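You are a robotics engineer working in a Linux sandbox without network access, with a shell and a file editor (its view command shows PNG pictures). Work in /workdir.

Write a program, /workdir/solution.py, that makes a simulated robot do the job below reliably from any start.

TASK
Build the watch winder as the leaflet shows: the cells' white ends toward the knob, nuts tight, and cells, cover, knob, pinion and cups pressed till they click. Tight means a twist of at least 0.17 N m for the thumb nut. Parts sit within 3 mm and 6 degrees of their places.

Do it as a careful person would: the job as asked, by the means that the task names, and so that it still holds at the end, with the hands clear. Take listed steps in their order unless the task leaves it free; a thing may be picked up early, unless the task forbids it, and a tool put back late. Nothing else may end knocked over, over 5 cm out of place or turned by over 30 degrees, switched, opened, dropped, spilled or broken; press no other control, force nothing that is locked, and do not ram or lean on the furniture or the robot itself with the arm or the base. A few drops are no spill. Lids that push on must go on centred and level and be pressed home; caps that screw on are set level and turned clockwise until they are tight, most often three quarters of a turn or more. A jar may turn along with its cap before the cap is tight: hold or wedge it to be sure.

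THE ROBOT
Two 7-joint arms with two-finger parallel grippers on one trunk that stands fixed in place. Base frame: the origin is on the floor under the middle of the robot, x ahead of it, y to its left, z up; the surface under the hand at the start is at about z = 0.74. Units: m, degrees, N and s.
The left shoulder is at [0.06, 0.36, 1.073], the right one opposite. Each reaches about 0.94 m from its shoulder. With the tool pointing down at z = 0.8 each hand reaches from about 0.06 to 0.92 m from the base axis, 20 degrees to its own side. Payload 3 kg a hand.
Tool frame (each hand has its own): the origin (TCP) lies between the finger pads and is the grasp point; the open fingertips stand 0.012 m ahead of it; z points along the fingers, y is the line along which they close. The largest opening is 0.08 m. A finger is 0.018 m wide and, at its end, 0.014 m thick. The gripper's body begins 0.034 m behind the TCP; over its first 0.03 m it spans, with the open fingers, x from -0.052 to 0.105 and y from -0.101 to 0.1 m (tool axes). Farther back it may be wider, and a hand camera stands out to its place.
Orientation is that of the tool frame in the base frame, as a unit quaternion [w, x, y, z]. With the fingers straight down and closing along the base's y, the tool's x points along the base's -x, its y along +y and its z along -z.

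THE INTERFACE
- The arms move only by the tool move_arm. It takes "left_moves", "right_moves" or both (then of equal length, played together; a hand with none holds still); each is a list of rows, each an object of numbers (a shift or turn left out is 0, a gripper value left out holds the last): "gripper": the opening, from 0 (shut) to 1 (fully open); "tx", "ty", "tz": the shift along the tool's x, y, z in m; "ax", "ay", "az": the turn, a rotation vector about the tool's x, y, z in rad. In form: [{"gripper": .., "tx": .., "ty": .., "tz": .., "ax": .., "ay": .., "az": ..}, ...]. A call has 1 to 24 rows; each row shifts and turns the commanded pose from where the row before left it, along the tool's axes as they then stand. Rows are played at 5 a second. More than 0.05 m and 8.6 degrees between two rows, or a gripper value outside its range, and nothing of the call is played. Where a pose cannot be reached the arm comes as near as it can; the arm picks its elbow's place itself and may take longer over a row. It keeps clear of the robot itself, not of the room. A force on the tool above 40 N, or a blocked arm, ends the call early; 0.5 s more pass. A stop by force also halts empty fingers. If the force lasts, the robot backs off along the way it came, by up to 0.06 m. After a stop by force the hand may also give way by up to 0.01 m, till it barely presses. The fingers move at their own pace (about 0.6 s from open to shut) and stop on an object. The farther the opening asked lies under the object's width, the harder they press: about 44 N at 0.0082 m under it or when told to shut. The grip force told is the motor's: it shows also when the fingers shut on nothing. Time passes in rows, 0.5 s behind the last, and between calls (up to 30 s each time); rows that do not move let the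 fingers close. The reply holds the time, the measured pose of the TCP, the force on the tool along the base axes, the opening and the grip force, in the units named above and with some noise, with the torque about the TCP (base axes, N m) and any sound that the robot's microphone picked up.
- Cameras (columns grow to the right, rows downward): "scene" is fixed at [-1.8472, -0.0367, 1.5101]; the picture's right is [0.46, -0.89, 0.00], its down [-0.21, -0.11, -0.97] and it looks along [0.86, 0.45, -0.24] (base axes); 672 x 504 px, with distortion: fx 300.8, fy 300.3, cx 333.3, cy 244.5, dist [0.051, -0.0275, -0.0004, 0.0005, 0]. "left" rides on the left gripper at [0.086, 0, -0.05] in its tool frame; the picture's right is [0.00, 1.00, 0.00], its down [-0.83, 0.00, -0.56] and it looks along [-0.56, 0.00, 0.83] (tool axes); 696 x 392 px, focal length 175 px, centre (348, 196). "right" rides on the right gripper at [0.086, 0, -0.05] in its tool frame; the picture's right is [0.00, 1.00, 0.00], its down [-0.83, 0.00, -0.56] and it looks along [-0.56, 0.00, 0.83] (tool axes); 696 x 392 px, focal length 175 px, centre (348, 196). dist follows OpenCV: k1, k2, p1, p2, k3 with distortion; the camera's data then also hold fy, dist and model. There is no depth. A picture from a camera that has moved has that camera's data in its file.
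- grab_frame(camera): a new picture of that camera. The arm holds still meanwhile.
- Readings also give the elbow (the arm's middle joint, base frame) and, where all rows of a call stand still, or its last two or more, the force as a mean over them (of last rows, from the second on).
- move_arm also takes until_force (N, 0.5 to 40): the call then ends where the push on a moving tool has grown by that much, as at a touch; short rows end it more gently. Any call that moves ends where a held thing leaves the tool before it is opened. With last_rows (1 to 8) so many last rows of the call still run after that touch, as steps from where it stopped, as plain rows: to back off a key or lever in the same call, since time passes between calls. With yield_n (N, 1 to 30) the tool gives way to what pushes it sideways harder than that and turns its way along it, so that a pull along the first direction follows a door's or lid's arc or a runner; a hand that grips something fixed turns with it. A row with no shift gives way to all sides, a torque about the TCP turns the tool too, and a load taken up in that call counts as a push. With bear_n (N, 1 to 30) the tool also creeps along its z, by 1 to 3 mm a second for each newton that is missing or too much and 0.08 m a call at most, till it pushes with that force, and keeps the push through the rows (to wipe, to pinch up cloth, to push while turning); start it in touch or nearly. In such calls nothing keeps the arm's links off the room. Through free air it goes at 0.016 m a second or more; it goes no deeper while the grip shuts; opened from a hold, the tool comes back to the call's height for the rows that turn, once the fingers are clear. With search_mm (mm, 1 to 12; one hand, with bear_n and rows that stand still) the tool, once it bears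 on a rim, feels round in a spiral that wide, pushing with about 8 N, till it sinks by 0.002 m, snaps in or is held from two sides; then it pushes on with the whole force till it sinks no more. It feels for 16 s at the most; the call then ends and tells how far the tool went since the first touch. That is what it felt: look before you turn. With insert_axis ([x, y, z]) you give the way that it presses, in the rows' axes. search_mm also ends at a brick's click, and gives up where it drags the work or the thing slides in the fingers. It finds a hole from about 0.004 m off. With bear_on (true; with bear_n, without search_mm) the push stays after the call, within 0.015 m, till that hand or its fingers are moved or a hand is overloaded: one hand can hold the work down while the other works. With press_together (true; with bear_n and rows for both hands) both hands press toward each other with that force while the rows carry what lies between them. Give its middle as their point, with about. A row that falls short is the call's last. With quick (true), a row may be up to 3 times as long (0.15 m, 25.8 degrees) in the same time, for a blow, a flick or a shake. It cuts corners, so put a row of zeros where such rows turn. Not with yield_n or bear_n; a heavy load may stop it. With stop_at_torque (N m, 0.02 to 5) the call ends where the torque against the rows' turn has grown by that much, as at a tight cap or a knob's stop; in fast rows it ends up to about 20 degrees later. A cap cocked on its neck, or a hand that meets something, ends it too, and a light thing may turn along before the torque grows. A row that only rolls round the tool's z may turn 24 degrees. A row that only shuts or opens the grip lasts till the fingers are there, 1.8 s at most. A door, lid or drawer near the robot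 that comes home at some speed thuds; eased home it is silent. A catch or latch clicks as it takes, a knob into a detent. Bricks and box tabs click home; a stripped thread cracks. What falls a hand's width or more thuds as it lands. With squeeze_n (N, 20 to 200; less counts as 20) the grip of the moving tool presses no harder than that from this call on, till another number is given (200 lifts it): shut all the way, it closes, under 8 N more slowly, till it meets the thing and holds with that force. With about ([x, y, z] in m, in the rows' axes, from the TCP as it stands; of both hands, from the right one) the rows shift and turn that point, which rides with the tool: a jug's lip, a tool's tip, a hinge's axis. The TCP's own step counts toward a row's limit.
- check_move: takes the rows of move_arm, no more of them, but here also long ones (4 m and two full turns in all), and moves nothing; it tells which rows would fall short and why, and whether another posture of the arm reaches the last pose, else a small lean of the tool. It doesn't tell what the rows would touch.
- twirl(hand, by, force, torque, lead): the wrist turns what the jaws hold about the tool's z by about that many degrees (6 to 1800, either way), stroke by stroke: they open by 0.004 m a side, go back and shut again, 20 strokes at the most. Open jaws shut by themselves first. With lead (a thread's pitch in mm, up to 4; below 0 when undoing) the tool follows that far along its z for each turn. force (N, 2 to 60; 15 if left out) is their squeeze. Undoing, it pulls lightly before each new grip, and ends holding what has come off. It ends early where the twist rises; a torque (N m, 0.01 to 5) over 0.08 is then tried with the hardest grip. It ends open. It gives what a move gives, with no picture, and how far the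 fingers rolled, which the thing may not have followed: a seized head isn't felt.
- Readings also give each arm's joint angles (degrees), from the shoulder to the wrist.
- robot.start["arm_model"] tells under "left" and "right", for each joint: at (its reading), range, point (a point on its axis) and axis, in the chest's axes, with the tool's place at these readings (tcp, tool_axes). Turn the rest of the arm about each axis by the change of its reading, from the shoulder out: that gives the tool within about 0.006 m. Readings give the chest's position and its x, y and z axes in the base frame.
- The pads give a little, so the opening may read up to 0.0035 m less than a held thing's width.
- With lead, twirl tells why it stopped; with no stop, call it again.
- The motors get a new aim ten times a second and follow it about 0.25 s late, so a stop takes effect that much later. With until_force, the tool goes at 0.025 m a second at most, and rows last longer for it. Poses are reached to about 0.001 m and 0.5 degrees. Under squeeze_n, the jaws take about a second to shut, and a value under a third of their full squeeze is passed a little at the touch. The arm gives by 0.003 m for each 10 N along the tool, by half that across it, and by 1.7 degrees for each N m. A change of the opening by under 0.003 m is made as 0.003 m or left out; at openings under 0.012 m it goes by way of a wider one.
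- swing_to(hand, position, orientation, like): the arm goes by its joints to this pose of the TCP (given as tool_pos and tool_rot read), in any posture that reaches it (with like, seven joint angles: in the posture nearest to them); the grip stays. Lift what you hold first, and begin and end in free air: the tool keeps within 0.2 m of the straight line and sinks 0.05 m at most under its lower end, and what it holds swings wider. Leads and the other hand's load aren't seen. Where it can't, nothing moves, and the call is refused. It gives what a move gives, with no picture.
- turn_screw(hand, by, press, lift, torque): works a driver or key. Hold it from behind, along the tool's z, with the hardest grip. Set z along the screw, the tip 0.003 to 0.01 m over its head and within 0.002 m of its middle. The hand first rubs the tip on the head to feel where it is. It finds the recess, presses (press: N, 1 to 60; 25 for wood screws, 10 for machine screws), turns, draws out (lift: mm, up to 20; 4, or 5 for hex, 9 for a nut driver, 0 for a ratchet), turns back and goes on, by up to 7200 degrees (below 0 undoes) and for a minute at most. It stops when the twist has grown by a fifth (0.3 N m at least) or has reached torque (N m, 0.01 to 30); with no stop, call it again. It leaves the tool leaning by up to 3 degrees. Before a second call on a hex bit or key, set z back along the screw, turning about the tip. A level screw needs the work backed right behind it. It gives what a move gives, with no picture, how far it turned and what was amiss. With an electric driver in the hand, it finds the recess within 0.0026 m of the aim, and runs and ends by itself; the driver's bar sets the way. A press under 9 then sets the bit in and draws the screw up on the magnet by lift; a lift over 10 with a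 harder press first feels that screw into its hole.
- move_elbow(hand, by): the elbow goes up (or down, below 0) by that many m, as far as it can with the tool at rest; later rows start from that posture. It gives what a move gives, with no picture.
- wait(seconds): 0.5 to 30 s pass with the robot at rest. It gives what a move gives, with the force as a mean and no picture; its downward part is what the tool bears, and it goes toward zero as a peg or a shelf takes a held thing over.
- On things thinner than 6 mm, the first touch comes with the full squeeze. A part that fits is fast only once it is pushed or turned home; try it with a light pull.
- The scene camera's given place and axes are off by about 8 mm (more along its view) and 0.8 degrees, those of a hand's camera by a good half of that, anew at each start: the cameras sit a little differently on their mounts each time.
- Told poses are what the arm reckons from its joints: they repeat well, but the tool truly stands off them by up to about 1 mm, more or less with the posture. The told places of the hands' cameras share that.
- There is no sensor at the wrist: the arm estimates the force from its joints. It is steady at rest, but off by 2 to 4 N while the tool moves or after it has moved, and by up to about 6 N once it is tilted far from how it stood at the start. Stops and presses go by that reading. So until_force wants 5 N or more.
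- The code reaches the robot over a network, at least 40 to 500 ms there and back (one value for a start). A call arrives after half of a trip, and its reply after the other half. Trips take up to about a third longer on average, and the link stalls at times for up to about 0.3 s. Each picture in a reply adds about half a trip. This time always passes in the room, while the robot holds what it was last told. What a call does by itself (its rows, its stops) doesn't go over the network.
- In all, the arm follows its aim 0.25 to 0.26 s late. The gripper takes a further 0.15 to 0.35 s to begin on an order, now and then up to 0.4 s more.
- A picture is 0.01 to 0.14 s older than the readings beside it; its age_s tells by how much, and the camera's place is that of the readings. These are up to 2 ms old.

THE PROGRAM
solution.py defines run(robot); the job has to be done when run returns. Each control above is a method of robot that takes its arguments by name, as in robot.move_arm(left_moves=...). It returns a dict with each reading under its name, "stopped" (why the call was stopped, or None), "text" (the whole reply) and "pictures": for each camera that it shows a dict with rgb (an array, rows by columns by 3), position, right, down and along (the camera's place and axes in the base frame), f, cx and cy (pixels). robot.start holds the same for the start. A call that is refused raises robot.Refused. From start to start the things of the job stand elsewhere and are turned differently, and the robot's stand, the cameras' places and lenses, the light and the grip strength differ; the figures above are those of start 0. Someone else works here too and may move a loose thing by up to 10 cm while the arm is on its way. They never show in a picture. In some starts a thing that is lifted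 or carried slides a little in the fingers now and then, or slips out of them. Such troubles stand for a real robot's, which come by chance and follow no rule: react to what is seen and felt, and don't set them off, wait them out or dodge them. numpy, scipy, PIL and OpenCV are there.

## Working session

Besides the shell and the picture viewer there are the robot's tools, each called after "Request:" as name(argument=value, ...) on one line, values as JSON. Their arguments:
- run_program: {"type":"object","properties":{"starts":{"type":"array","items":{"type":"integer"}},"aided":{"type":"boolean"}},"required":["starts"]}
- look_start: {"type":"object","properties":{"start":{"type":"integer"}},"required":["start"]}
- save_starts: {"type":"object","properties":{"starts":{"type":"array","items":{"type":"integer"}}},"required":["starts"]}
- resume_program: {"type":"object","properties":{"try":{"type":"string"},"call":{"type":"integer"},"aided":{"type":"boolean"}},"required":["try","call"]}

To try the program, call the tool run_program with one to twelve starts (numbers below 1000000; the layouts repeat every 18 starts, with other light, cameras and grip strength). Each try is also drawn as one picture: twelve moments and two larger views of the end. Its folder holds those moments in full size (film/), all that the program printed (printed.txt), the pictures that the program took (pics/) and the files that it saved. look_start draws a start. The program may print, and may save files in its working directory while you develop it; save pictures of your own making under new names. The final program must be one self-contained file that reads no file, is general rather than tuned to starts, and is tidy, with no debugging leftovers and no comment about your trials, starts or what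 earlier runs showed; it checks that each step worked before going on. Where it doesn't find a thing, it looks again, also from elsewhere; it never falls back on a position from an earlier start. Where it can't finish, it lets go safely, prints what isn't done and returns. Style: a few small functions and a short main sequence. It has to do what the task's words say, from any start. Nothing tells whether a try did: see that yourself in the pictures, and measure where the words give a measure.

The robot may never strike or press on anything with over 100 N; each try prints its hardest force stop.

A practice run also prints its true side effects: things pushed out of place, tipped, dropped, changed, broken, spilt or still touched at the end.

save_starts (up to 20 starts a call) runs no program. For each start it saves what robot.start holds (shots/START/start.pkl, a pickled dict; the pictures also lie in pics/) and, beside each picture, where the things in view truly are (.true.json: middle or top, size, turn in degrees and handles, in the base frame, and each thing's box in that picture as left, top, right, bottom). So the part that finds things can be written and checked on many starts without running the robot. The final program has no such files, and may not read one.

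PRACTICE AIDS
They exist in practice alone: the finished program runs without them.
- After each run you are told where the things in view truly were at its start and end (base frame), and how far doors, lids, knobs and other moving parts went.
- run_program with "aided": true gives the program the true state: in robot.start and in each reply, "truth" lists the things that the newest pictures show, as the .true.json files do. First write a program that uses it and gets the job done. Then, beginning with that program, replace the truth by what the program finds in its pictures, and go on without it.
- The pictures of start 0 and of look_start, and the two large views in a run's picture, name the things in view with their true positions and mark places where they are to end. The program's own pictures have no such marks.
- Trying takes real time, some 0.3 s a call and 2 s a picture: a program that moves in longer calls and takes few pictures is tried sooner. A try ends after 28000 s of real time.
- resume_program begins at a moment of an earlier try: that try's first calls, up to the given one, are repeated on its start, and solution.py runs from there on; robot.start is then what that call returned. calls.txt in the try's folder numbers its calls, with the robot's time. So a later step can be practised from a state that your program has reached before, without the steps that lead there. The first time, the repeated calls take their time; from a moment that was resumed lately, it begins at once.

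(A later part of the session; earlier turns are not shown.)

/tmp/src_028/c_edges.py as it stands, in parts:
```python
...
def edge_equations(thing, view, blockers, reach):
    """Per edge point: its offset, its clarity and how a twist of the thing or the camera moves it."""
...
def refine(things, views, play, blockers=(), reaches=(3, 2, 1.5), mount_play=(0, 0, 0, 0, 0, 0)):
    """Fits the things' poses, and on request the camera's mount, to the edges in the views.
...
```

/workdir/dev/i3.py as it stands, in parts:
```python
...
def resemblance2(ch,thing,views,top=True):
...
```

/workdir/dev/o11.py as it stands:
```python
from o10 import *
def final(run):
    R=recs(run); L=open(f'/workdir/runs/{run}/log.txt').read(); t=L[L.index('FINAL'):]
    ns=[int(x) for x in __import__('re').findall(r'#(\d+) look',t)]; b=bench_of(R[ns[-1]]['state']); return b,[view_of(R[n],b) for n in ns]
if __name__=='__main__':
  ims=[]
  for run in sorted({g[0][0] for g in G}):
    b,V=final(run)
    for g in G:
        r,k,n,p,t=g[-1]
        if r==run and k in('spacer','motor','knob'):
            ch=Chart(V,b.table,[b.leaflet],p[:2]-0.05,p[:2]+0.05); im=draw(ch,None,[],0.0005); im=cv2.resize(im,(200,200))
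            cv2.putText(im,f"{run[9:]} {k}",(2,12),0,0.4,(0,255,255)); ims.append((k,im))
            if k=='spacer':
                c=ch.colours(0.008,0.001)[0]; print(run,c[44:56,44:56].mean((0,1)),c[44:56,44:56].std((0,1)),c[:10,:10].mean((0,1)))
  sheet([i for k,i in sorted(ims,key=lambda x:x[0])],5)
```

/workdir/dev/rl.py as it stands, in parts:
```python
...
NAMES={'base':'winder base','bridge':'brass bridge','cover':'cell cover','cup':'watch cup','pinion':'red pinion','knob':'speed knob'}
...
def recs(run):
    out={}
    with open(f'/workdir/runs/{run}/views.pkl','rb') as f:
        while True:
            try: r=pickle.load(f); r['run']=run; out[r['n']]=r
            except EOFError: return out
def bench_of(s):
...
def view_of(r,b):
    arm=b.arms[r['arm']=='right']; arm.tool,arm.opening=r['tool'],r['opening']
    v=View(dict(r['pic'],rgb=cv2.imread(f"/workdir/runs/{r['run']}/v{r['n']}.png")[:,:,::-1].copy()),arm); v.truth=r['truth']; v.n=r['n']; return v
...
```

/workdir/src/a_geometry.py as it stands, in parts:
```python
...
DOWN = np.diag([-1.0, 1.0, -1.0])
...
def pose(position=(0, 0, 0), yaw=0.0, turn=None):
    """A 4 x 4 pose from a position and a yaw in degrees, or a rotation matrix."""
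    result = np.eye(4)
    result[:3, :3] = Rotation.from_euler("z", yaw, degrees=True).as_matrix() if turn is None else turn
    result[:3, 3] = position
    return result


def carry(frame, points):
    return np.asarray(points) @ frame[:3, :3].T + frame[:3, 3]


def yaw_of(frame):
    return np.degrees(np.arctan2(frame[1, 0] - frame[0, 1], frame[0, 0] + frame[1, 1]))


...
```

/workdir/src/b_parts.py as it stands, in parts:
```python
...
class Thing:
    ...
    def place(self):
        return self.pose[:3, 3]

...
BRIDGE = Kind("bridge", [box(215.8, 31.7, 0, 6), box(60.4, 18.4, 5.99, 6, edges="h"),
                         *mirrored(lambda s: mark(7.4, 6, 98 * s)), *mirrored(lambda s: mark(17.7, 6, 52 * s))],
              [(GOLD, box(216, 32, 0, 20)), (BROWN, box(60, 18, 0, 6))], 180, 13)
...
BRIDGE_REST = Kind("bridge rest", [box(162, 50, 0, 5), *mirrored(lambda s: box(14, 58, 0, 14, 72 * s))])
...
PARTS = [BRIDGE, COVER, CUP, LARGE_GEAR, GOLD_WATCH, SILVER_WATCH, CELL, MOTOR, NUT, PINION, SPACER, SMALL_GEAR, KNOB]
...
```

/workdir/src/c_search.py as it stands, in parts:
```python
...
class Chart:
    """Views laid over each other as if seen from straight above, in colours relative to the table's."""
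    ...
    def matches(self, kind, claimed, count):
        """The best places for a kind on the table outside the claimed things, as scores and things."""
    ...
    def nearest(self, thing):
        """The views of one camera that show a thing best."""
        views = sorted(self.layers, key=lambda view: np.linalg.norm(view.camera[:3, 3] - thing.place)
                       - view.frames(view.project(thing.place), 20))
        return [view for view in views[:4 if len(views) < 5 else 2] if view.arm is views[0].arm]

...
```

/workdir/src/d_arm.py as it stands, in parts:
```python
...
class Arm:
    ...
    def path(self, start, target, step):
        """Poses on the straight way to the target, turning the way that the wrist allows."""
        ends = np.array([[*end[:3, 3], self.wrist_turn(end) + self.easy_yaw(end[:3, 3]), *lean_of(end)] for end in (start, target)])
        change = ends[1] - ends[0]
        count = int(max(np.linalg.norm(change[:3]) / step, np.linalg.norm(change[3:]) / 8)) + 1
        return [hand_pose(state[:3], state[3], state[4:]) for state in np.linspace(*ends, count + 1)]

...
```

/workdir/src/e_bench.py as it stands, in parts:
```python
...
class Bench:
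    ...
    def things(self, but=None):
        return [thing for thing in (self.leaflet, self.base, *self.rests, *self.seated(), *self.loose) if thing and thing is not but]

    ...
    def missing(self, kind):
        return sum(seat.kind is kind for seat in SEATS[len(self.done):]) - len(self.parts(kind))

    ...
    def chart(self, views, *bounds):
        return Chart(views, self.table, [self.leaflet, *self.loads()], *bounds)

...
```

```bash
cd /workdir/dev; cat log.py rl.py dl.py ed.py; echo -----; cat i1.py i2.py i3.py i4.py i5.py; echo ----; cat x5.py sm.sh ev.sh L.sh
```

```text
# ======== development logging
import pickle, re, time, os
np.set_printoptions(precision=2,suppress=True,linewidth=200)
LOG=open('log.txt','w'); T0=time.time(); DEV=dict(n=0,clock=0,truth=[],views=[],bench=None,seen={})
def log(*a): print(*a,file=LOG); LOG.flush()
def pstr(T): return np.r_[T[:3,3]*1000,Rotation.from_matrix(T[:3,:3]).as_euler('xyz',degrees=True)].round(1)
def _extra(t): return ' | '.join(l for l in t.split('\n') if not re.match(r'(left|right|clock|chest)',l)).replace("the force on the tool changed by as much as was asked; the commanded pose now lies on the row's line, as far along as the tool got",'TOUCH')[:400]
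_call=Arm.call
def _call2(self,control,**kw):
    def ctl(**kw):
        r=control(**kw); DEV['n']+=1; DEV['clock']=r['clock']; h=self.name; rows=kw.get(h+'_moves')
        w,x,y,z=r[h+'_tool_rot']; T=pose(r[h+'_tool_pos'],turn=Rotation.from_quat([x,y,z,w]).as_matrix())
        o={k:v for k,v in kw.items() if not k.endswith('_moves') and k!='hand'}
        log(f"    #{DEV['n']} {r['clock']:.1f} {h[0]} {len(rows) if rows else '-'}{o or ''} {(T[:3,3]*1000).round(1)} yaw {yaw_of(T[:3,:3]@DOWN):.1f} lean {np.linalg.norm(lean_of(T)):.1f} j {[round(j) for j in r[h+'_joint angles']]} F {[round(f) for f in r[h+'_contact_force']]} w {r[h+'_grip_width']*1000:.1f} g {r[h+'_grasp_force']} {_extra(r['text'])}")
        return r
    return _call(self,ctl,**kw)
Arm.call=_call2
def _look(self):
    r=self.robot.grab_frame(camera=self.name); DEV['n']+=1; pic=r['pictures'][self.name]; v=View(pic,self); v.n=DEV['n']; v.truth=r.get('truth') or []
    b=DEV['bench']; g=self.grasp
    rec=dict(n=v.n,arm=self.name,pic={k:x for k,x in pic.items() if k!='rgb'},tool=self.tool,opening=self.opening,mount=self.mount,truth=v.truth,held=g and (g.thing.kind.name,g.offset),state=_state(b))
    with open('views.pkl','ab') as f: pickle.dump(rec,f)
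    if not DEV.get('saved') is None or True: cv2.imwrite(f'v{v.n}.png',pic['rgb'][:,:,::-1])
    DEV['view']=v; log(f'    #{v.n} look {self.name}'); return v
Arm.look=_look
def _kn(k): return k.name+(f'#{k.upright.postures.index(k)}' if k.tilt else '')
def _state(b):
    return dict(done=len(b.done),surveys=b.surveys,mounts=[a.mount.round(7).tolist() for a in b.arms],table=b.table and b.table.corners.round(4).tolist(),
        things=[(_kn(t.kind),t.pose.round(6).tolist()) for t in (b.leaflet,b.base,*b.rests,*b.loose) if t],
        held=[a.grasp and (_kn(a.grasp.thing.kind),a.grasp.offset.round(6).tolist(),a.grasp.width) for a in b.arms])
NAMES={'base':'winder base','bridge':'brass bridge','cover':'cell cover','cup':'watch cup','pinion':'red pinion','knob':'speed knob'}
def _true(view,kind,p):
    c=[t for t in view.truth if t['name']==NAMES.get(kind.name,kind.name)]
    if not c: return 'no truth'
    t=min(c,key=lambda t:np.linalg.norm(np.array(t['centre'][:2])-p[:2,3]))
    d=p[:3,:3].T@(np.array([*t['centre'][:2],t['foot_top_z'][0]])-p[:3,3])*1000
    return f"true {d.round(1)} h {(t['foot_top_z'][1]-t['foot_top_z'][0])*1000:.0f} dyaw {wrap(t['yaw']-yaw_of(p),kind.period or 360) if kind.period else 0:.0f} tilt {t['tilt']}"
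def _wrap(name,before=None,after=None):
    f=globals()[name]
    def g(*a,**k):
        if before: before(*a,**k)
        try: r=f(*a,**k)
        except Trouble as e: log(f'  !{name}: {e}'); raise
        if after: after(r,*a,**k)
        return r
    globals()[name]=g
def _fit_before(b,seat):
    log(f"FIT {SEATS.index(seat)} {seat.kind.name} call {DEV['n']} clock {DEV['clock']:.0f} real {time.time()-T0:.0f}")
    with open('states.txt','a') as f: f.write(repr((DEV['n'],_state(b)))+'\n')
_wrap('fit',_fit_before)
_wrap('take_stock',None,lambda r,b,views,kinds: log(' stock',pstr(b.base.pose),len(b.loose),'of',len(SEATS)-len(b.done),' '.join(f'{_kn(t.kind)}{(t.place[:2]*1000).round()}' for t in b.loose)))
_wrap('calibrate',None,lambda r,b,arm,marks: log(' mount',arm.name,pstr(arm.mount)))
_wrap('approach',lambda b,g: log(f' approach {_kn(g.thing.kind)} {g.arm.name} {pstr(g.thing.pose)} lean {np.linalg.norm(lean_of(g.tool)):.0f} strain {g.arm.strain(g.tool)}'),
      lambda r,b,g: log('  there',r,_kn(g.thing.kind),pstr(g.thing.pose),'agree %.2f'%measure(Thing(g.thing.kind,g.thing.pose),[DEV['view']],b.things(but=g.thing),(1.5,)),_true(DEV['view'],g.thing.kind,g.thing.pose)))
def _insp0(b,t): DEV['i0']=DEV['n']; DEV['l0']=[x for x in b.loose if x is not t]
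def _insp(r,b,t):
    f=[x for x in b.loose if x not in DEV['l0']]
    log(f" INSPECT {DEV['i0']} {DEV['n']} {_kn(t.kind)} {pstr(t.pose)[:2]} ->",*([_kn(f[0].kind),pstr(f[0].pose),_true(DEV['view'],t.kind,f[0].pose)] if f else ['nothing',_true(DEV['view'],t.kind,t.pose)]))
_wrap('inspect',_insp0,_insp)
_wrap('set_down',lambda b,g,p: log(f' set_down {g.thing.kind.name} {pstr(p)}'))
_wrap('drag_base',lambda b,route: log(' drag',pstr(b.base.pose),pstr(route[-1])))
_wrap('locate_base',None,lambda r,b,views: log('  base moved %.1f'%(r*1000),pstr(b.base.pose)[[0,1,5]],'agree %.2f'%measure(Thing(BASE,b.base.pose),views,[*b.seated(),*b.loose,*b.loads()],(1.5,)),_true(views[-1],BASE,b.base.pose)))
def _hold(grasp,view):
    t=grasp.load; p=t.pose; a=refine([t],[view],(2,2,2,4,4,0 if t.kind.round else 2),(),(5,3,2,1.5))
    D=np.linalg.inv(view.tool); d=(D[:3,:3]@(t.place-p[:3,3]))*1000; r=D[:3,:3]@Rotation.from_matrix(t.pose[:3,:3]@p[:3,:3].T).as_rotvec(degrees=True)
    log('  hold agree %.2f'%a,d.round(1),r.round(1),_true(view,t.kind,p))
_wrap('check_hold',_hold)
def _seated(r,bench,arm,seat,home):
    v=DEV['view']; t=Thing(seat.kind,home); a=refine([t],[v],(1,1,3,2,2,0 if t.kind.round else 2),[bench.base,*bench.seated()])
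    if seat.kind in WATCHES: turn_to_crown(t,[v])
    log('  SEATED',seat.kind.name,'click',arm.clicked,'agree %.2f'%a,pstr(np.linalg.inv(home)@t.pose),_true(v,seat.kind,home))
_wrap('confirm',None,_seated)
_st=Arm.straighten
def _st2(self): log('  straighten',self.name); _st(self)
Arm.straighten=_st2
for _n,_sig in (('press',0),('wiggle',0)):
    def _mk(n,f):
        def g(self,goal,*a,**k):
            r=f(self,goal,*a,**k); log(f'  {n}{a}{k or ""} h {r*1000:.1f} off {((self.tool-goal)[:2,3]*1000).round(1)} click {self.clicked}'); return r
        return g
    setattr(Arm,_n,_mk(_n,getattr(Arm,_n)))
_binit=Bench.__init__
def _binit2(self,robot):
    _binit(self,robot); DEV['bench']=self
    if 'STATE' in globals():
        DEV['n'],s=STATE; KD={_kn(k):k for u in[BASE,LEAFLET,CELL_REST,BRIDGE_REST,*PARTS] for k in u.postures}; c=np.array(s['table']); self.table=Solid(c[:4]/MM,c[4:]/MM,edges=''); self.surveys=s['surveys']; self.begun=True
        for a,m,h in zip(self.arms,s['mounts'],s['held']):
            a.mount=np.array(m); a.grasp=h and Grasp(a,Thing(KD[h[0]],np.eye(4)),np.array(h[1]),h[2])
        for n,p in s['things']:
            t=Thing(KD[n],np.array(p))
            if n=='leaflet': self.leaflet=t
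            elif n=='base': self.base=t
            elif 'rest' in n: self.rests.append(t)
            else: self.loose.append(t)
        self.done=SEATS[:s['done']]
Bench.__init__=_binit2
if 'STATE' in globals():
    def run(robot):
        bench=Bench(robot)
        for seat in SEATS[len(bench.done):globals().get('UNTIL',99)]: persist(bench,fit,seat)
from dl import *
import sys
KD={k.name+(f'#{i}' if i else ''):k for u in[BASE,LEAFLET,CELL_REST,BRIDGE_REST,*PARTS] for i,k in enumerate(u.postures)}
NAMES={'base':'winder base','bridge':'brass bridge','cover':'cell cover','cup':'watch cup','pinion':'red pinion','knob':'speed knob'}
class FR: start={f'{h}_{k}':v for h,s in(('left',1),('right',-1)) for k,v in dict(tool_rot=[0,0,1,0],tool_pos=[0.35,0.55*s,1.05],grip_width=0.08,**{'joint angles':[0]*7}).items()}
def recs(run):
    out={}
    with open(f'/workdir/runs/{run}/views.pkl','rb') as f:
        while True:
            try: r=pickle.load(f); r['run']=run; out[r['n']]=r
            except EOFError: return out
def bench_of(s):
    b=Bench(FR())
    if s['table']: c=np.array(s['table']); b.table=Solid(c[:4]/MM,c[4:]/MM,edges='')
    for a,m,h in zip(b.arms,s['mounts'],s['held']):
        a.mount=np.array(m); a.grasp=h and Grasp(a,Thing(KD[h[0]],np.eye(4)),np.array(h[1]),h[2])
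    for n,p in s['things']:
        t=Thing(KD[n],np.array(p))
        if n=='leaflet': b.leaflet=t
        elif n=='base': b.base=t
        elif 'rest' in n: b.rests.append(t)
        else: b.loose.append(t)
    b.done=SEATS[:s['done']]; b.surveys=s['surveys']; return b
def view_of(r,b):
    arm=b.arms[r['arm']=='right']; arm.tool,arm.opening=r['tool'],r['opening']
    v=View(dict(r['pic'],rgb=cv2.imread(f"/workdir/runs/{r['run']}/v{r['n']}.png")[:,:,::-1].copy()),arm); v.truth=r['truth']; v.n=r['n']; return v
def at(run,n):
    r=recs(run)[n]; b=bench_of(r['state']); return b,view_of(r,b)
def draw(ch,table,things,g=0.0022):
    a=ch.colours(0.012,g)[0]*[1,1,2]
    l=np.stack([a[...,2]+(2*a[...,0]+a[...,1])/3,a[...,2]+(-a[...,0]+a[...,1])/3,a[...,2]-(a[...,0]+2*a[...,1])/3],-1)
    im=np.ascontiguousarray(np.clip(np.exp(l)*120,0,255).astype(np.uint8)[...,::-1])
    if table: cv2.polylines(im,[np.int32((table.corners[:4,:2]-ch.low)/g)],True,(255,0,0))
    for t in things:
        cv2.polylines(im,[cv2.convexHull(np.int32((carry(t.pose,t.kind.corners)[:,:2]-ch.low)/g+0.5))],True,(0,255,0))
        cv2.putText(im,t.kind.name[:7],np.int32((t.place[:2]-ch.low)/g+[8,-8]),0,0.35,(255,255,255))
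    return im
import glob,pickle,types,json,time,os
import numpy as np
np.set_printoptions(precision=2,suppress=True,linewidth=220)
SRC=''.join(open(f).read() for f in sorted(glob.glob('/workdir/src/*.py')))
exec(compile(SRC,'SRC','exec'),globals())
class FakeArm:
    def __init__(s,name): s.name=name; s.mount=np.eye(4)
def mkview(pic,arm):
    arm.tool=pose(pic['tool_pos'],turn=pic['tool_R']); arm.opening=pic['grip']; v=View(pic,arm); v.pic=pic; return v
def loadset(run):
    arms={h:FakeArm(h) for h in ('left','right')}; V={}
    for f in sorted(glob.glob(f'/workdir/runs/{run}/v_*.pkl')):
        n=os.path.basename(f)[2:-4]; V[n]=mkview(pickle.load(open(f,'rb')),arms[n.split('_')[0]])
    truth={}
    for v in V.values():
        for t in v.pic['truth']: truth[(t['name'],tuple(t['centre']))]=t
    return arms,V,list(truth.values())
RUNS=[os.path.basename(p) for p in sorted(glob.glob('/workdir/runs/00[67]_*'))]
def mstr(m): return np.r_[m[:3,3]*1000,Rotation.from_matrix(m[:3,:3]).as_rotvec(degrees=True)]
def pstr(T): return np.r_[T[:3,3]*1000,Rotation.from_matrix(T[:3,:3]).as_euler('xyz',degrees=True)]
def overlay(view,things,blockers=(),sz=380,pad=6):
    P=[outline(t,view,blockers)[1] for t in things]; uv=np.vstack(P)
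    if len(uv)==0: return np.zeros((sz,sz,3),np.uint8)
    c=(uv.min(0)+uv.max(0))/2; r=(uv.max(0)-uv.min(0)).max()/2+pad; k=sz/(2*r)
    M=np.array([[k,0,sz/2-k*c[0]],[0,k,sz/2-k*c[1]]])
    im=cv2.warpAffine(view.image[...,::-1].astype(np.uint8),M,(sz,sz),flags=cv2.INTER_CUBIC)
    for q in uv@M[:,:2].T+M[:,2]: cv2.circle(im,(int(q[0]*16),int(q[1]*16)),10,(0,255,0),-1,cv2.LINE_AA,4)
    return im
def sheet(ims,n,path='/workdir/pics/a.png'):
    ims=list(ims)
    while len(ims)%n: ims.append(ims[0]*0)
    cv2.imwrite(path,np.vstack([np.hstack(ims[i:i+n]) for i in range(0,len(ims),n)]))
def _p(f): return '/workdir/'+f if '/' in f else f'/workdir/src/{f}.py'
def sub(f,a,b):
    f=_p(f); s=open(f).read(); assert s.count(a)==1,(f,a,s.count(a)); open(f,'w').write(s.replace(a,b))
def between(f,a,b,new):
    f=_p(f); s=open(f).read(); i=s.index(a); j=s.index(b,i) if b else len(s); open(f,'w').write(s[:i]+new+s[j:])
-----
from rl import *
import re
KD.update({'spacer#1':SPACER.postures[1]})
def _items(pat='029_*'):
    out=[]
    for d in sorted(glob.glob('/workdir/runs/'+pat)):
        run=os.path.basename(d); R=recs(run)
        for m in re.finditer(r' INSPECT (\d+) (\d+) ([a-z ]+)(#\d)? \[(.*?)\] -> (.*)',open(d+'/log.txt').read()):
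            i0,i1=int(m[1]),int(m[2]); ns=[n for n in sorted(R) if i0<n<=i1]; k=KD[m[3]]; p=np.array(m[5].split(),float)/1000
            if not ns: continue
            top=[n for n in (i1+2,) if n in R and 'nothing' not in m[6]]
            T=[]
            for n in ns:
                c=[t for t in R[n]['truth'] if t['name']==NAMES.get(k.name,k.name) and np.linalg.norm(np.array(t['centre'][:2])-p)<0.06]
                T+=[min(c,key=lambda t:np.linalg.norm(np.array(t['centre'][:2])-p))] if c else []
            moved=np.ptp([t['centre'][:2] for t in T],axis=0).max() if T else 0
            out.append(dict(run=run,recs=[R[n] for n in ns],top=[R[n] for n in top],kind=k,p=p,truth=T[-1] if T else None,moved=moved,key=f'{run[9:]}:{i1}',own=m[6].split('[')[0].strip()))
    return out
ITEMS=_items()
def load(it,top=False):
    b=bench_of(it['recs'][-1]['state']); V=[view_of(r,b) for r in it['recs']+it['top']*top]
    b.loose=[t for t in b.loose if not(t.kind.upright is it['kind'] and np.linalg.norm(t.place[:2]-it['p'])<0.002)]
    return b,V
def crop(v,p,sz=120,half=0.03,h=0.008):
    P=np.array([*p[:2],TABLE+h]); c=v.project(P); r=half*175/carry(np.linalg.inv(v.camera),P)[2]; k=sz/(2*r)
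    M=np.array([[k,0,sz/2-k*c[0]],[0,k,sz/2-k*c[1]]]); return cv2.warpAffine(v.image[...,::-1].astype(np.uint8),M,(sz,sz),flags=cv2.INTER_CUBIC),M
if __name__=='__main__':
    import collections
    print(collections.Counter((it['kind'].name,it['truth'] and round(it['truth']['tilt']/10)*10,it['moved']>0.003) for it in ITEMS))
    ims=[]
    for it in [it for it in ITEMS if it['kind'].name==sys.argv[1]][int(sys.argv[2]):int(sys.argv[3])]:
        b,V=load(it,True); p=np.array(it['truth']['centre']) if it['truth'] else it['p']
        row=[crop(v,p,110)[0] for v in V]; row+=[row[0]*0]*(4-len(row)); im=np.hstack(row)
        cv2.putText(im,f"{it['key']} T{it['truth'] and it['truth']['tilt']} m{it['moved']*1000:.0f} {it['own']}",(2,11),0,0.4,(0,255,255)); ims.append(im)
    sheet(ims,3)
from i1 import *
LAB={'0:606':0,'1:96':0,'15:769':180,'15:803':90,'15:840':0,'17:195':180,'17:229':90,'17:263':0,'3:423':0,'4:732':90,'6:400':180,'6:437':90,'6:473':0,'7:127':90,'7:165':0,'15:658':0,'4:116':180,'5:989':180,'9:214':180,'15:952':0,'15:911':0,'15:728':0}
def label(it):
    t=it['truth']['tilt'] if it['truth'] else LAB.get(it['key'])
    if t is not None and it['kind'] is SPACER: t=min(t,180-t)
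    return t
if __name__=='__main__':
    ims=[]
    for it in ITEMS:
        if label(it) is None and it['kind'] not in(SPACER,KNOB) or it['kind'] is SPACER and label(it) is None and ITEMS.index(it)>100 or it['kind'] in (PINION,SMALL_GEAR,NUT) and label(it):
            b,V=load(it,True); p=np.array(it['truth']['centre']) if it['truth'] else it['p']
            row=[crop(v,p,80,0.022 if it['truth'] else 0.04)[0] for v in V]; row+=[row[0]*0]*(4-len(row)); im=np.hstack(row)
            cv2.putText(im,f"{it['key']} {it['kind'].name} T{label(it)} {it['own']}",(2,11),0,0.4,(0,255,255)); ims.append(im)
    sheet(ims,4)
from i2 import *
def resemblance2(ch,thing,views,top=True):
    kind,overlap,energy=thing.kind,0.0,1e-9
    for view in views:
        paint=np.zeros_like(ch.layers[view])
        for colour,solid in [*((kind.patches[0][0],s) for s in kind.solids),*kind.patches[1:]]:
            c=solid.corners
            if top and colour==STEEL: c=c[c[:,2]>0.8*c[:,2].max()]
            if colour in(BLACK,DARK) or len(c)<3: continue
            cv2.fillConvexPoly(paint,cv2.convexHull(np.int32(view.project(carry(thing.pose,c)).round())),(*colour,1))
        near=cv2.dilate(paint[...,3],np.ones((9,9)))*ch.layers[view][...,3]>0
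        layer,weight=np.hsplit(ch.layers[view][near],[3])
        seen,painted=layer/weight*kind.stress,paint[near][:,:3]*kind.stress
        overlap+=(2*seen*painted).sum(); energy+=((seen**2+painted**2)).sum()
    return max(overlap/energy,0)
def feats(t,V,claimed):
    E=np.vstack([edge_equations(t,v,claimed,1.5) for v in V]); return E[:,:2]
def trials_of(it,top=False):
    b,V=load(it,top); kind=it['kind']; p=it['p']
    claimed=[t for t in b.things() if not(t.kind is BRIDGE_REST and kind is BRIDGE)]
    ch=Chart(V,b.table,claimed,p-0.07,p+0.07); out=[]
    for posture in kind.postures:
        middle=pose(posture.middle*(1,1,0))
        for sc,spot in list(ch.matches(posture,claimed,1)):
            for height in {TABLE,spot.place[2]}:
                for yaw in range(0,posture.period if posture.tilt%180 else 1,20):
                    t=Thing(posture,at_height(spot.pose,height)@middle@pose(yaw=yaw)@np.linalg.inv(middle))
                    a=refine([t],V,(4,4,0,0,0,0 if posture.round else 10),claimed,(8,5,3,2,1.5))
                    out.append(dict(k=kind.postures.index(posture),pose=t.pose,a=a,sc=sc,E=feats(t,V,claimed),r=resemblance2(ch,t,V),r0=resemblance2(ch,t,V,False),touch=any(t.touches(o,-0.002) for o in claimed)))
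    return out
if __name__=='__main__':
    from multiprocessing import Pool
    def f(i): return trials_of(ITEMS[i],len(sys.argv)>1)
    t0=time.time()
    with Pool(2) as P: res=P.map(f,range(len(ITEMS)))
    pickle.dump(res,open('/tmp/trials%d.pkl'%(len(sys.argv)>1),'wb')); print(time.time()-t0)
from i2 import *
def ev(t,base=0.4,tol=0.8): E=t['E']; return (E[:,1]*(abs(E[:,0])<tol)-base).sum()
def evg(t,base=0.3,s=0.6): E=t['E']; return (E[:,1]*np.exp(-0.5*(E[:,0]/s)**2)-base).sum()
F={'a*r0^2':lambda t:t['a']*t['r0']**2,'a*r^2':lambda t:t['a']*t['r']**2,'a*r':lambda t:t['a']*t['r'],'a':lambda t:t['a'],'ev.4':ev,'ev.3':lambda t:ev(t,0.3),'ev.4*r':lambda t:ev(t)*t['r'],
 'ev.3*r':lambda t:ev(t,.3)*t['r'],'ev.2*r':lambda t:ev(t,.2)*t['r'],'evg*r':lambda t:evg(t)*t['r'],'evg.2*r':lambda t:evg(t,.2)*t['r'],'evg':evg,'a^2*r':lambda t:t['a']**2*t['r']}
def ok(it,t):
    k=it['kind'].postures[t['k']]; l=label(it)
    if it['kind'] is not CELL and abs(k.tilt-l)>14: return False
    if it['truth']:
        c=carry(t['pose'],k.middle)
        if np.linalg.norm(c[:2]-it['truth']['centre'][:2])>0.006+0.006*(it['kind'] is LARGE_GEAR): return False
        if it['kind'] is BRIDGE and abs(t['pose'][2,3]-it['truth']['foot_top_z'][0])>0.004: return False
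    return True
if __name__=='__main__':
  for top in (0,1):
    res=pickle.load(open(f'/tmp/trials{top}.pkl','rb')); print('top',top)
    I=[(it,r) for it,r in zip(ITEMS,res) if label(it) is not None]
    print(len(I),'no right trial:',[it['key']+it['kind'].name for it,r in I if not any(ok(it,t) for t in r)])
    I=[(it,r) for it,r in I if any(ok(it,t) for t in r)]
    for n,f in F.items():
        bad=[f"{it['key']}{it['kind'].name[:7]}{label(it)}>{it['kind'].postures[b['k']].tilt}" for it,r in I for b in [max(r,key=f)] if not ok(it,b)]
        print(' ',n,len(bad),' '.join(bad)[:330])
from i4 import *
res=pickle.load(open('/tmp/trials0.pkl','rb')); ims=[]
for it,r in zip(ITEMS,res):
    if label(it) is not None and not any(ok(it,t) for t in r):
        b,V=load(it); best=max(r,key=ev); same=[t for t in r if abs(it['kind'].postures[t['k']].tilt-label(it))<14]; s=max(same,key=ev) if same else best
        c=np.array(it['truth']['centre']); k=it['kind'].postures[s['k']]
        print(it['key'],it['kind'].name,label(it),len(V),'guess off',((it['p']-c[:2])*1000).round(),'best',best['k'],round(ev(best)),'same',round(ev(s)),round(s['sc'],2),((carry(s['pose'],k.middle)-c)*1000).round(),[(o.kind.name,round(np.linalg.norm(o.place[:2]-c[:2])*1000)) for o in b.things() if np.linalg.norm(o.place[:2]-c[:2])<0.06])
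        row=[]
        for v in V:
            im,M=crop(v,c,140,0.035)
            for q in outline(Thing(k,s['pose']),v,[])[1]@M[:,:2].T+M[:,2]: cv2.circle(im,(int(q[0]*16),int(q[1]*16)),8,(0,255,0),-1,cv2.LINE_AA,4)
            row.append(im)
        row+=[row[0]*0]*(3-len(row)); im=np.hstack(row); cv2.putText(im,it['key'],(2,11),0,0.4,(0,255,255)); ims.append(im)
sheet(ims,3)
----

# ======== development: deliberate drops
DROP=dict(p=0.4,left=None,grasp=None,rng=None,count={})
_play=Arm.play
def _play2(self,rows,**o):
    g=self.grasp
    if DROP['rng'] is None: DROP['rng']=np.random.default_rng(int(self.robot.start['left_tool_pos'][0]*1e4)+globals().get('SEED',0))
    if g and g is not DROP['grasp']:
        k=len(DEV['bench'].done); DROP['grasp']=g; DROP['left']=DROP['rng'].integers(2,16) if DROP['rng'].random()<DROP['p'] and DROP['count'].get(k,0)<2 else None
    if g and DROP['left'] is not None and not o:
        i=DROP['left']; DROP['left']-=len(rows)
        if i<len(rows):
            DROP['left']=None; T=self.tool.copy()
            for r in rows[:i+3]: T=T@twist(np.array([r.get(a,0) for a in('tx','ty','tz','ax','ay','az')]))
            load=Thing(g.thing.kind,at_height(T@np.linalg.inv(g.offset),TABLE+0.005))
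            if not load.touches(DEV['bench'].base,0.01) and not BASE.solids[0].holds(carry(np.linalg.inv(DEV['bench'].base.pose),load.place),0.01):
                rows=[dict(r) for r in rows[:i+4]]; rows[i]['gripper']=min(1,(self.opening+0.006)/0.08); k=len(DEV['bench'].done); DROP['count'][k]=DROP['count'].get(k,0)+1
                self.grasp=None; _play(self,rows); log('  FAKE left the tool',g.thing.kind.name,pstr(self.tool@np.linalg.inv(g.offset)))
                raise Trouble(f'the {g.thing.kind.name} was dropped')
    return _play(self,rows,**o)
Arm.play=_play2
#!/bin/bash
# sm.sh RUNNO : troubles and key events of each start of a run
for d in /workdir/runs/$1_*; do echo "== $(basename $d) $(grep '^FIT' $d/log.txt | tail -1)"; grep -E '^FIT|^  !|passed its limit|left the tool|thud|crack|^ drag' $d/log.txt | awk '/^FIT/{f=$2" "$3;next}{print "  ["f"] "$0}' | sed -E 's/ j \[[^]]*\]//; s/stops so far[^|]*\|//; s/\(the readings.*//' | cut -c1-${2:-210}; done
#!/bin/bash
# ev.sh RUN FROM TO: events without the moves
awk -v a=${2:-0} -v b=${3:-99999} '/^    #/{n=substr($1,2)+0; next} n>=a&&n<=b{print n":"$0}' /workdir/runs/$1/log.txt | grep -vE 'straighten|base moved [01]\.|: approach|: mount' | sed -E "s/  +/ /g; s/ 740\. 0\. 0\.//; s/ click False//; s/\[ /[/g" | cut -c1-${4:-150}
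#!/bin/bash
# L.sh RUN FROM TO [width]: log lines between two call numbers
awk -v a=$2 -v b=$3 '/^    #/{n=substr($1,2)+0} n>=a&&n<=b' /workdir/runs/$1/log.txt | sed -E "s/head pan[^|]*\|?//; s/stops so far[^|]*\|?//; s/; the commanded pose.*//; s/\(the readings.*//; s/  +/ /g; s/\{'squeeze_n': 200\}//; s/the (left|right) tool went since the first touch/went/" | cut -c1-${4:-200}
```

```bash
cd /workdir/dev; ls -t | head -30; cat o13.py; echo ----; cat o12.py | head -40; ls /workdir/runs | sed 's/_start.*//' | sort | uniq -c | tail -12; df -h /workdir | tail -1
```

```text
i5.py
i4.py
i3.py
i2.py
i1.py
e6.sh
x6.py
log.py
o13.py
ev.sh
L.sh
x5.py
o12.py
rl.py
o11.py
o10.py
o9.py
o8.py
o7.py
x4.py
o6.py
o5.py
o4.py
o3.py
ed.py
o2.py
o1.py
v.py
post.py
sm.sh
from rl import *
# o13.py run n kind ... : overlays of the believed things of a kind in views
a=sys.argv[1:]; ims=[]
for run,n,k in zip(a[0::3],a[1::3],a[2::3]):
    run='028_start'+run if run.isdigit() else run; R=recs(run); ns=sorted(R); n=max(x for x in ns if x<=int(n)); nx=ns[min(ns.index(n)+1,len(ns)-1)]
    b=bench_of(R[n]['state']); v=view_of(R[n],b); c=[t for t in [*b.loose,*b.loads()] if t.kind.name.replace(' ','')==k]
    t=min(c,key=lambda t:apart(t.pose,v.tool)); im=overlay(v,[t],sz=290,pad=22); cv2.putText(im,f"{run[9:]} {n} {k} {t.kind.tilt}",(2,12),0,0.45,(0,255,255)); ims.append(im)
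sheet(ims,4)
----
from o11 import *
import re
for run in sorted({g[0][0] for g in G}):
    b,V=final(run); ch=b.chart(V)
    for g in G:
        r,k,n,p,t=g[-1]
        if r==run and 'watch' not in k and p[0]<0.8:
            th=min(b.parts(KD[k]),key=lambda x:np.linalg.norm(x.place-p)); t0=time.time()
            f=ch.find_fallen(KD[k],b.claimed(but=th))
            print(run[9:],k,t and t['tilt'],'keep %.2f'%measure(Thing(th.kind,th.pose),ch.nearest(th)),[(x.kind.tilt,((carry(x.pose,x.kind.middle)-p)[:2]*1000).round(),round(measure(x,ch.nearest(x)),2),round(ch.resemblance(x),2)) for x in f],f'{time.time()-t0:.1f}s')
      1 018
      1 019
      1 020
      1 021
      2 022
      2 023
      4 024
     12 025
      6 026
      6 027
     10 028
     12 029
/dev/vda        252G  8.7G   73G  11% /
```

```bash
cd /workdir/dev; cat x6.py; for r in 025 026 027 028 029; do echo $r $(cat /workdir/runs/${r}_*/log.txt 2>/dev/null| grep -c '^ stock'); done
```

```text
# ======== development: topple, inspect, stand up
def _truth_of(kind,p,view=None):
    c=[t for t in (view or DEV['view']).truth if t['name']==NAMES.get(kind.name,kind.name)]
    return min(c,key=lambda t:np.linalg.norm(np.array(t['centre'][:2])-p[:2])) if c else None
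_guesses=Chart.guesses
def _guesses2(self,kind,claimed,count):
    r=_guesses(self,kind,claimed,count)
    if count>1:
        log('  candidates',[(_kn(t.kind),round(a,3),*(t.place[:2]*1000).round()) for a,t in r[:2]]); return r
    t=_truth_of(kind,r[0][1].place)
    if t is None or kind is CELL: return r
    tilt=t['tilt'] if kind is not SPACER else min(t['tilt'],180-t['tilt'])
    ok=[p for p in r if abs(p[1].kind.tilt-tilt)<12]
    log('  GUESS',kind.name,'truth',t['tilt'],'own',_kn(r[0][1].kind),'%.3f'%r[0][0],'RIGHT' if ok and ok[0][1] is r[0][1] else 'WRONG','%.3f'%ok[0][0] if ok else 'no such posture')
    return [(1,p[1]) for p in ok] or r
Chart.guesses=_guesses2
_inspect3=inspect
def inspect(bench,thing):
    r=_inspect3(bench,thing); arm=DEV['view'].arm; tool=arm.tool@pose((-0.065,0,0))
    if r and bench.allows(arm,tool,margin=0.012): arm.go(tool); arm.look()
    return r
def drop(bench,part,a,b):
    for g in grasps(bench,part,[(0,a)]):
        if part.kind is BRIDGE and g.width>0.04 or part.kind is CELL and g.width>0.02: continue
        tipped=leaned((0,0,max(50,part.kind.grip+35)),0,b)@np.linalg.inv(g.offset)
        place=stopover(bench,g,keep_clear=[Thing(BRIDGE_REST,part.pose)] if part.kind is BRIDGE else [],tipped=tipped)
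        if place is not None:
            if not pick(bench,g): return None
            arm=g.arm; goal=place@g.offset; bench.travel(arm,bench.over(arm,goal)); arm.go(goal); arm.grasp=None; arm.grip(min(0.08,g.width+0.02)); arm.lift()
            bench.travel(arm,hand_pose((*place[:2,3],TRAVEL+0.03),arm.easy_yaw(place[:3,3])) if reaches_over(arm,place[:3,3]+(0,0,0.1)) else at_height(arm.tool,TRAVEL)); arm.look()
            t=_truth_of(part.kind,place[:3,3]); log(' DROPPED',part.kind.name,a,b,(place[:2,3]*1000).round(),t); return t or True
    return False
def run(robot):
    bench=Bench(robot); persist(bench,lambda b:None)
    rng=np.random.default_rng(int(robot.start['left_tool_pos'][0]*1e4))
    kinds=[KNOB,MOTOR,PINION,SMALL_GEAR,SPACER,NUT,SPACER,[LARGE_GEAR,CUP,NUT][rng.integers(3)],[BRIDGE,CELL,KNOB][rng.integers(3)]]; rng.shuffle(kinds)
    for i,kind in enumerate(kinds):
        if time.time()-T0>2500: break
        log(f"FIT {i} {kind.name} call {DEV['n']} clock {DEV['clock']:.0f} real {time.time()-T0:.0f}")
        try:
            ps=[p for p in bench.parts(kind) if not p.kind.tilt]; rng.shuffle(ps); t=False
            opts=[(0,0)] if kind is BRIDGE else [(0,20),(0,0)] if kind is CELL else [[(-35,80),(-35,70),(0,70)],[(0,70),(-20,60)]][int(kind in(SPACER,MOTOR,LARGE_GEAR) or rng.random()<0.3)]
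            for part,(a,b) in itertools.product(ps,opts):
                t=drop(bench,part,a,b)
                if t is not False: break
            if not t: log(' no drop',t); continue
            others=bench.parts(kind)
            if i%3==0 or t is True: survey(bench)
            else: inspect(bench,Thing(kind,pose((*(np.array(t['centre'][:2])+rng.normal(0,0.004,2)),TABLE))))
            for _ in range(4):
                new=[p for p in bench.parts(kind) if p not in others]
                if not new or not new[0].kind.tilt: break
                log(' STAND',_kn(new[0].kind)); stand_up(bench,new[0],[s for s in SEATS if s.kind is kind][0])
            if new and kind in(BRIDGE,CELL):
                g=[g for g in grasps(bench,new[0],SLANTS[:3]) if g.width<0.04][:1]
                if g and pick(bench,g[0]): log(' PICKED',kind.name); free_hands(bench)
        except Trouble as e:
            log(' TROUBLE',e)
            try: free_hands(bench); survey(bench)
            except Trouble as e: log(' TROUBLE2',e)
    free_hands(bench); bench.park()
_tg=turning_grasps; _rng=np.random.default_rng(int(time.time()*1000)%100000)
def turning_grasps(bench,thing):
    G=_tg(bench,thing); h=DEV.get('h',0)
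    for g in G: g.offset=pose(-h*MM*unit(g.offset[:3,2]*(1,1,0)))@g.offset
    return sorted(G,key=lambda g:(np.linalg.norm(lean_of(g.tool))<30 or 36<np.linalg.norm(lean_of(g.tool))<40, (g.offset[2,0]>0)!=DEV.get('up',False)))
_su=stand_up
def stand_up(bench,thing,seat):
    DEV['h'],DEV['up']=int(_rng.choice([0,3])),bool(_rng.random()<0.5); log('  variant',DEV['h'],DEV['up']); _su(bench,thing,seat)
025 39
026 12
027 11
028 116
029 89
```

```bash
cd /workdir/dev; grep -E 'DROPPED|^ stock|INSPECT|candidates|^FIT' /workdir/runs/029_start3/log.txt | cut -c1-230 | head -24; grep -E 'look|stock|DROPPED' /workdir/runs/029_start3/log.txt | cut -c1-60 | sed -n 28,55p | tr '\n' ';'
```

```text
 stock [ 578.8 -263.1  740.     0.     0.   -11.9] 4 of 19 bridge[ 374. -179.] cover[382. 336.] cup[ 630. -118.] cup[ 449. -482.]
 stock [ 578.3 -262.6  740.     0.     0.   -12.2] 19 of 19 bridge[ 374. -180.] cover[382. 331.] cup[ 629. -118.] cup[ 449. -481.] large gear[516.  31.] large gear[391. 174.] gold watch[ 521. -577.] silver watch[ 764. -460.] cell[
FIT 0 thumb nut call 52 clock 94 real 177
 DROPPED thumb nut 0 70 [ 525. -443.] {'name': 'thumb nut', 'centre': [0.525, -0.453, 0.747], 'size': [0.024, 0.024, 0.013], 'yaw': -148.0, 'tilt': 0, 'foot_top_z': [0.74, 0.753]}
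 stock [ 577.9 -262.3  740.     0.     0.   -12.2] 18 of 19 bridge[ 374. -180.] cover[382. 332.] cup[ 629. -118.] cup[ 449. -481.] large gear[515.  32.] large gear[391. 174.] gold watch[ 521. -576.] silver watch[ 763. -460.] cell[
  candidates [('thumb nut', np.float64(0.657), np.float64(525.0), np.float64(-453.0)), ('thumb nut#2', np.float64(0.419), np.float64(525.0), np.float64(-454.0))]
 INSPECT 102 115 thumb nut [ 524.7 -453.3] -> thumb nut [ 524.7 -453.2  740.     0.     0.     0. ] true [0.3 0.2 0. ] h 13 dyaw 0 tilt 0
FIT 1 motor call 117 clock 215 real 358
 DROPPED motor 0 70 [464. -79.] {'name': 'motor', 'centre': [0.323, -0.06, 0.752], 'size': [0.02, 0.024, 0.038], 'yaw': -3.0, 'tilt': 90, 'foot_top_z': [0.74, 0.764]}
 INSPECT 139 152 motor [316.7 -56.3] -> motor#1 [322.7 -57.3 740.    0.    0.  173.4] true [-0.6  2.7  0. ] h 24 dyaw 4 tilt 90
 INSPECT 197 209 motor#1 [480. -55.] -> motor#1 [478.2 -54.1 740.    0.    0.   71.3] true [0.7 1.5 0. ] h 24 dyaw 167 tilt 90
 stock [ 577.9 -262.5  740.     0.     0.   -12.1] 19 of 19 bridge[ 374. -180.] cover[382. 331.] cup[ 629. -117.] cup[ 449. -480.] large gear[516.  31.] large gear[391. 174.] gold watch[ 521. -577.] silver watch[ 763. -460.] cell[
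FIT 2 spacer call 245 clock 425 real 671
 DROPPED spacer 0 70 [598. 207.] {'name': 'spacer', 'centre': [0.59, 0.194, 0.754], 'size': [0.016, 0.016, 0.029], 'yaw': 33.0, 'tilt': 180, 'foot_top_z': [0.74, 0.769]}
 INSPECT 266 277 spacer [593.1 193.5] -> spacer [589.7 193.8 740.    0.    0.    0. ] true [0.3 0.2 0. ] h 29 dyaw 0 tilt 180
FIT 3 pinion call 279 clock 478 real 750
 DROPPED pinion 0 70 [596. 131.] {'name': 'red pinion', 'centre': [0.577, 0.117, 0.747], 'size': [0.015, 0.015, 0.014], 'yaw': -160.0, 'tilt': 0, 'foot_top_z': [0.74, 0.754]}
 stock [ 578.1 -262.7  740.     0.     0.   -12.2] 18 of 19 bridge[ 374. -180.] cover[382. 331.] cup[ 630. -117.] cup[ 449. -481.] large gear[516.  32.] large gear[391. 174.] gold watch[ 521. -577.] silver watch[ 763. -460.] cell[
  candidates [('pinion', np.float64(0.598), np.float64(577.0), np.float64(117.0)), ('pinion#1', np.float64(0.483), np.float64(575.0), np.float64(119.0))]
 INSPECT 335 346 pinion [577.2 117.4] -> pinion [577.6 117.2 740.    0.    0.    0. ] true [-0.6 -0.2  0. ] h 14 dyaw 0 tilt 0
FIT 4 small gear call 348 clock 594 real 911
 DROPPED small gear -35 80 [670.  51.] {'name': 'small gear', 'centre': [0.61, 0.06, 0.747], 'size': [0.019, 0.019, 0.013], 'yaw': -14.0, 'tilt': 0, 'foot_top_z': [0.74, 0.753]}
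 INSPECT 370 381 small gear [615.7  63.7] -> small gear [610.   60.7 740.    0.    0.    0. ] true [-0.  -0.7  0. ] h 13 dyaw 0 tilt 0
FIT 5 knob call 383 clock 648 real 983
    #57 look right;    #73 look right; DROPPED thumb nut 0 70 [ 525. -443.] {'name': 'thumb nut', ;    #76 look left;    #78 look left;    #80 look left;    #82 look left;    #85 look right;    #87 look right;    #89 look right;    #91 look right;    #93 look right;    #95 look right;    #98 look left;    #100 look left;    #102 look left; stock [ 577.9 -262.3  740.     0.     0.   -12.2] 18 of 19 ;    #107 look right;    #111 look right;    #115 look right;    #117 look right;    #120 look right;    #127 look right;    #139 look right; DROPPED motor 0 70 [464. -79.] {'name': 'motor', 'centre': ;    #144 look left;    #148 look left;    #152 look left;
```

```bash
cd /workdir/dev; cat > r1.py <<'EOF'
from rl import *
import re
def surveys(pat):
    out=[]
    for d in sorted(glob.glob('/workdir/runs/'+pat)):
        run=os.path.basename(d); R=recs(run); ns=sorted(R); G={}
        for n in ns:
            r=R[n]
            if abs(r['tool'][2,3]-0.93)<0.004 and abs(yaw_of(r['tool'][:3,:3]@DOWN))<2 and not r['held']: G.setdefault(r['state']['surveys'],[]).append(r)
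        for k,rs in G.items():
            rs=[r for i,r in enumerate(rs) if r['n']-rs[0]['n']<60]
            nxt=[R[n] for n in ns if n>rs[-1]['n']]
            if nxt and len(rs)>8: out.append(dict(run=run,k=k,recs=rs,after=nxt[0]['state'],key=f'{run[1:3]}.{run[9:]}:{rs[-1]["n"]}'))
    return out
def truths(s):
    T={}
    for r in s['recs']:
        for t in r['truth']:
            if not any(k[0]==t['name'] and np.linalg.norm(np.array(k[1:])-t['centre'][:2])<0.005 for k in T): T[(t['name'],*t['centre'][:2])]=t
    return list(T.values())
def lost(pats=('029_*','028_*','025_*')):
    out=[]
    for s in [s for p in pats for s in surveys(p) if s['k']>1]:
        b=bench_of(s['after'])
        for kind in PARTS:
            if b.missing(kind)>0:
                c=[t for t in truths(s) if t['name']==NAMES.get(kind.name,kind.name) and t['foot_top_z'][0]<0.76 and t['foot_top_z'][0]>0.73
                   and not any(np.linalg.norm(o.place[:2]-t['centre'][:2])<0.015 for o in b.things() if o.kind.upright is kind)]
                if c and not any(o['kind'] is kind and o['run']==s['run'] and o['truth'][0]['centre']==c[0]['centre'] for o in out): out.append(dict(s,kind=kind,truth=c))
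    return out
def load(s):
    b=bench_of(s['after']); return b,[view_of(r,b) for r in s['recs']]
if __name__=='__main__':
    L=lost(); print(len(L))
    for s in L: print(s['key'],len(s['recs']),s['kind'].name,[(t['centre'][:2],t['tilt']) for t in s['truth']],end=' | ')
EOF
python3 r1.py
```

```text
32
29.0:109 14 large gear [([0.664, 0.198], 0)] | 29.0:278 16 motor [([0.571, 0.353], 90)] | 29.0:486 14 spacer [([0.651, 0.264], 90)] | 29.0:594 16 knob [([0.77, -0.345], 0)] | 29.12:112 14 thumb nut [([0.824, -0.482], 180)] | 29.12:413 16 spacer [([0.573, 0.321], 90)] | 29.15:104 14 motor [([0.572, 0.241], 90)] | 29.15:357 16 pinion [([0.747, 0.284], 90)] | 29.16:108 14 spacer [([0.39, 0.328], 90)] | 29.16:410 14 thumb nut [([0.372, -0.218], 0)] | 29.16:661 14 cell [([0.462, 0.115], 0)] | 29.17:108 14 spacer [([0.753, 0.349], 90)] | 29.17:533 14 small gear [([0.621, -0.044], 112)] | 29.3:102 13 thumb nut [([0.525, -0.453], 0)] | 29.3:335 14 pinion [([0.577, 0.117], 0)] | 29.3:505 13 bridge [([0.557, -0.056], 0)] | 29.3:571 14 bridge [([0.555, -0.055], 0)] | 29.3:694 13 spacer [([0.426, 0.117], 90)] | 29.4:473 16 pinion [([0.615, 0.126], 0)] | 29.4:597 14 spacer [([0.762, 0.064], 90)] | 29.5:109 14 spacer [([0.667, 0.12], 90)] | 29.5:214 16 spacer [([0.658, 0.116], 90)] | 29.5:392 14 spacer [([0.589, 0.079], 90), ([0.658, 0.116], 90)] | 29.5:579 16 spacer [([0.658, 0.12], 90)] | 29.5:803 16 cell [([0.786, 0.093], 0)] | 29.6:106 14 small gear [([0.478, 0.338], 180)] | 29.6:697 16 motor [([0.5, -0.152], 90)] | 29.7:335 16 spacer [([0.779, 0.154], 90)] | 29.9:101 13 cell [([0.476, 0.075], 1)] | 29.9:373 13 cup [([0.498, -0.324], 0)] | 29.9:592 13 spacer [([0.527, 0.046], 90)] | 25.14:684 16 spacer [([0.563, 0.502], 90)] | 
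```

```bash
cd /workdir/dev; cat > r2.py <<'EOF'
from r1 import *
from i3 import resemblance2
from multiprocessing import Pool
L=lost()
def evidence(t,V,bl):
    E=np.vstack([edge_equations(t,v,bl,1.5) for v in V]); return (E[:,1]*(abs(E[:,0])<0.8)-0.4).sum()
def f(i):
    s=L[i]; b,V=load(s); kind=s['kind']; claimed=[t for t in b.things() if not(t.kind is BRIDGE_REST and kind is BRIDGE)]; res={}
    for name,ch in (('plain',b.chart(V)),('masked',Chart(V,b.table,claimed))):
        out=[]
        for posture in kind.postures:
            middle=pose(posture.middle*(1,1,0))
            for sc,spot in list(ch.matches(posture,claimed,4)):
                T=[]
                for yaw in range(0,posture.period if posture.tilt%180 else 1,20 if name=='masked' else 400):
                    t=Thing(posture,spot.pose@middle@pose(yaw=yaw)@np.linalg.inv(middle)); N=ch.nearest(t)
                    a=refine([t],N,(4,4,0,0,0,0 if posture.round else 10),claimed,(8,5,3,2,1.5)) if name=='masked' else 0
                    T.append(dict(sc=sc,a=a,ev=evidence(t,N,claimed),r=resemblance2(ch,t,N),p=carry(t.pose,posture.middle)[:2]))
                out+=T
        res[name]=out
    return res
if __name__=='__main__':
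    t0=time.time()
    with Pool(2) as P: res=P.map(f,range(len(L)))
    pickle.dump(res,open('/tmp/surv.pkl','wb')); print(time.time()-t0)
EOF
python3 r2.py; cat > r3.py <<'EOF'
from r1 import *
L=lost(); res=pickle.load(open('/tmp/surv.pkl','rb'))
def rank(s,T,f):
    tried=[]
    for t in sorted(T,key=f,reverse=True):
        if all(np.linalg.norm(t['p']-o)>0.04 for o in tried):
            tried.append(t['p'])
            if any(np.linalg.norm(t['p']-x['centre'][:2])<0.03 for x in s['truth']): return len(tried)
    return 99
for name,F in (('plain',{'sc':lambda t:t['sc']}),('masked',{'sc':lambda t:t['sc'],'ev':lambda t:t['ev'],'a':lambda t:t['a'],'a*sc':lambda t:t['a']*t['sc'],'a*r':lambda t:t['a']*t['r'],'a*r2':lambda t:t['a']*t['r']**2})):
    for n,f in F.items():
        print(name,n,[(s['key'],s['kind'].name,k) for s,r in zip(L,res) for k in [rank(s,r[name],f)] if k>1])
EOF
python3 r3.py
```

```text
128.0870590209961
plain sc [('29.12:413', 'spacer', 99), ('29.17:108', 'spacer', 99), ('29.3:694', 'spacer', 99), ('29.4:597', 'spacer', 2), ('25.14:684', 'spacer', 2)]
masked sc [('29.12:413', 'spacer', 2), ('29.3:694', 'spacer', 2), ('29.4:597', 'spacer', 2), ('25.14:684', 'spacer', 2)]
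masked ev []
masked a [('29.12:413', 'spacer', 2)]
masked a*sc [('29.12:413', 'spacer', 2), ('29.4:597', 'spacer', 2)]
masked a*r []
masked a*r2 []
```

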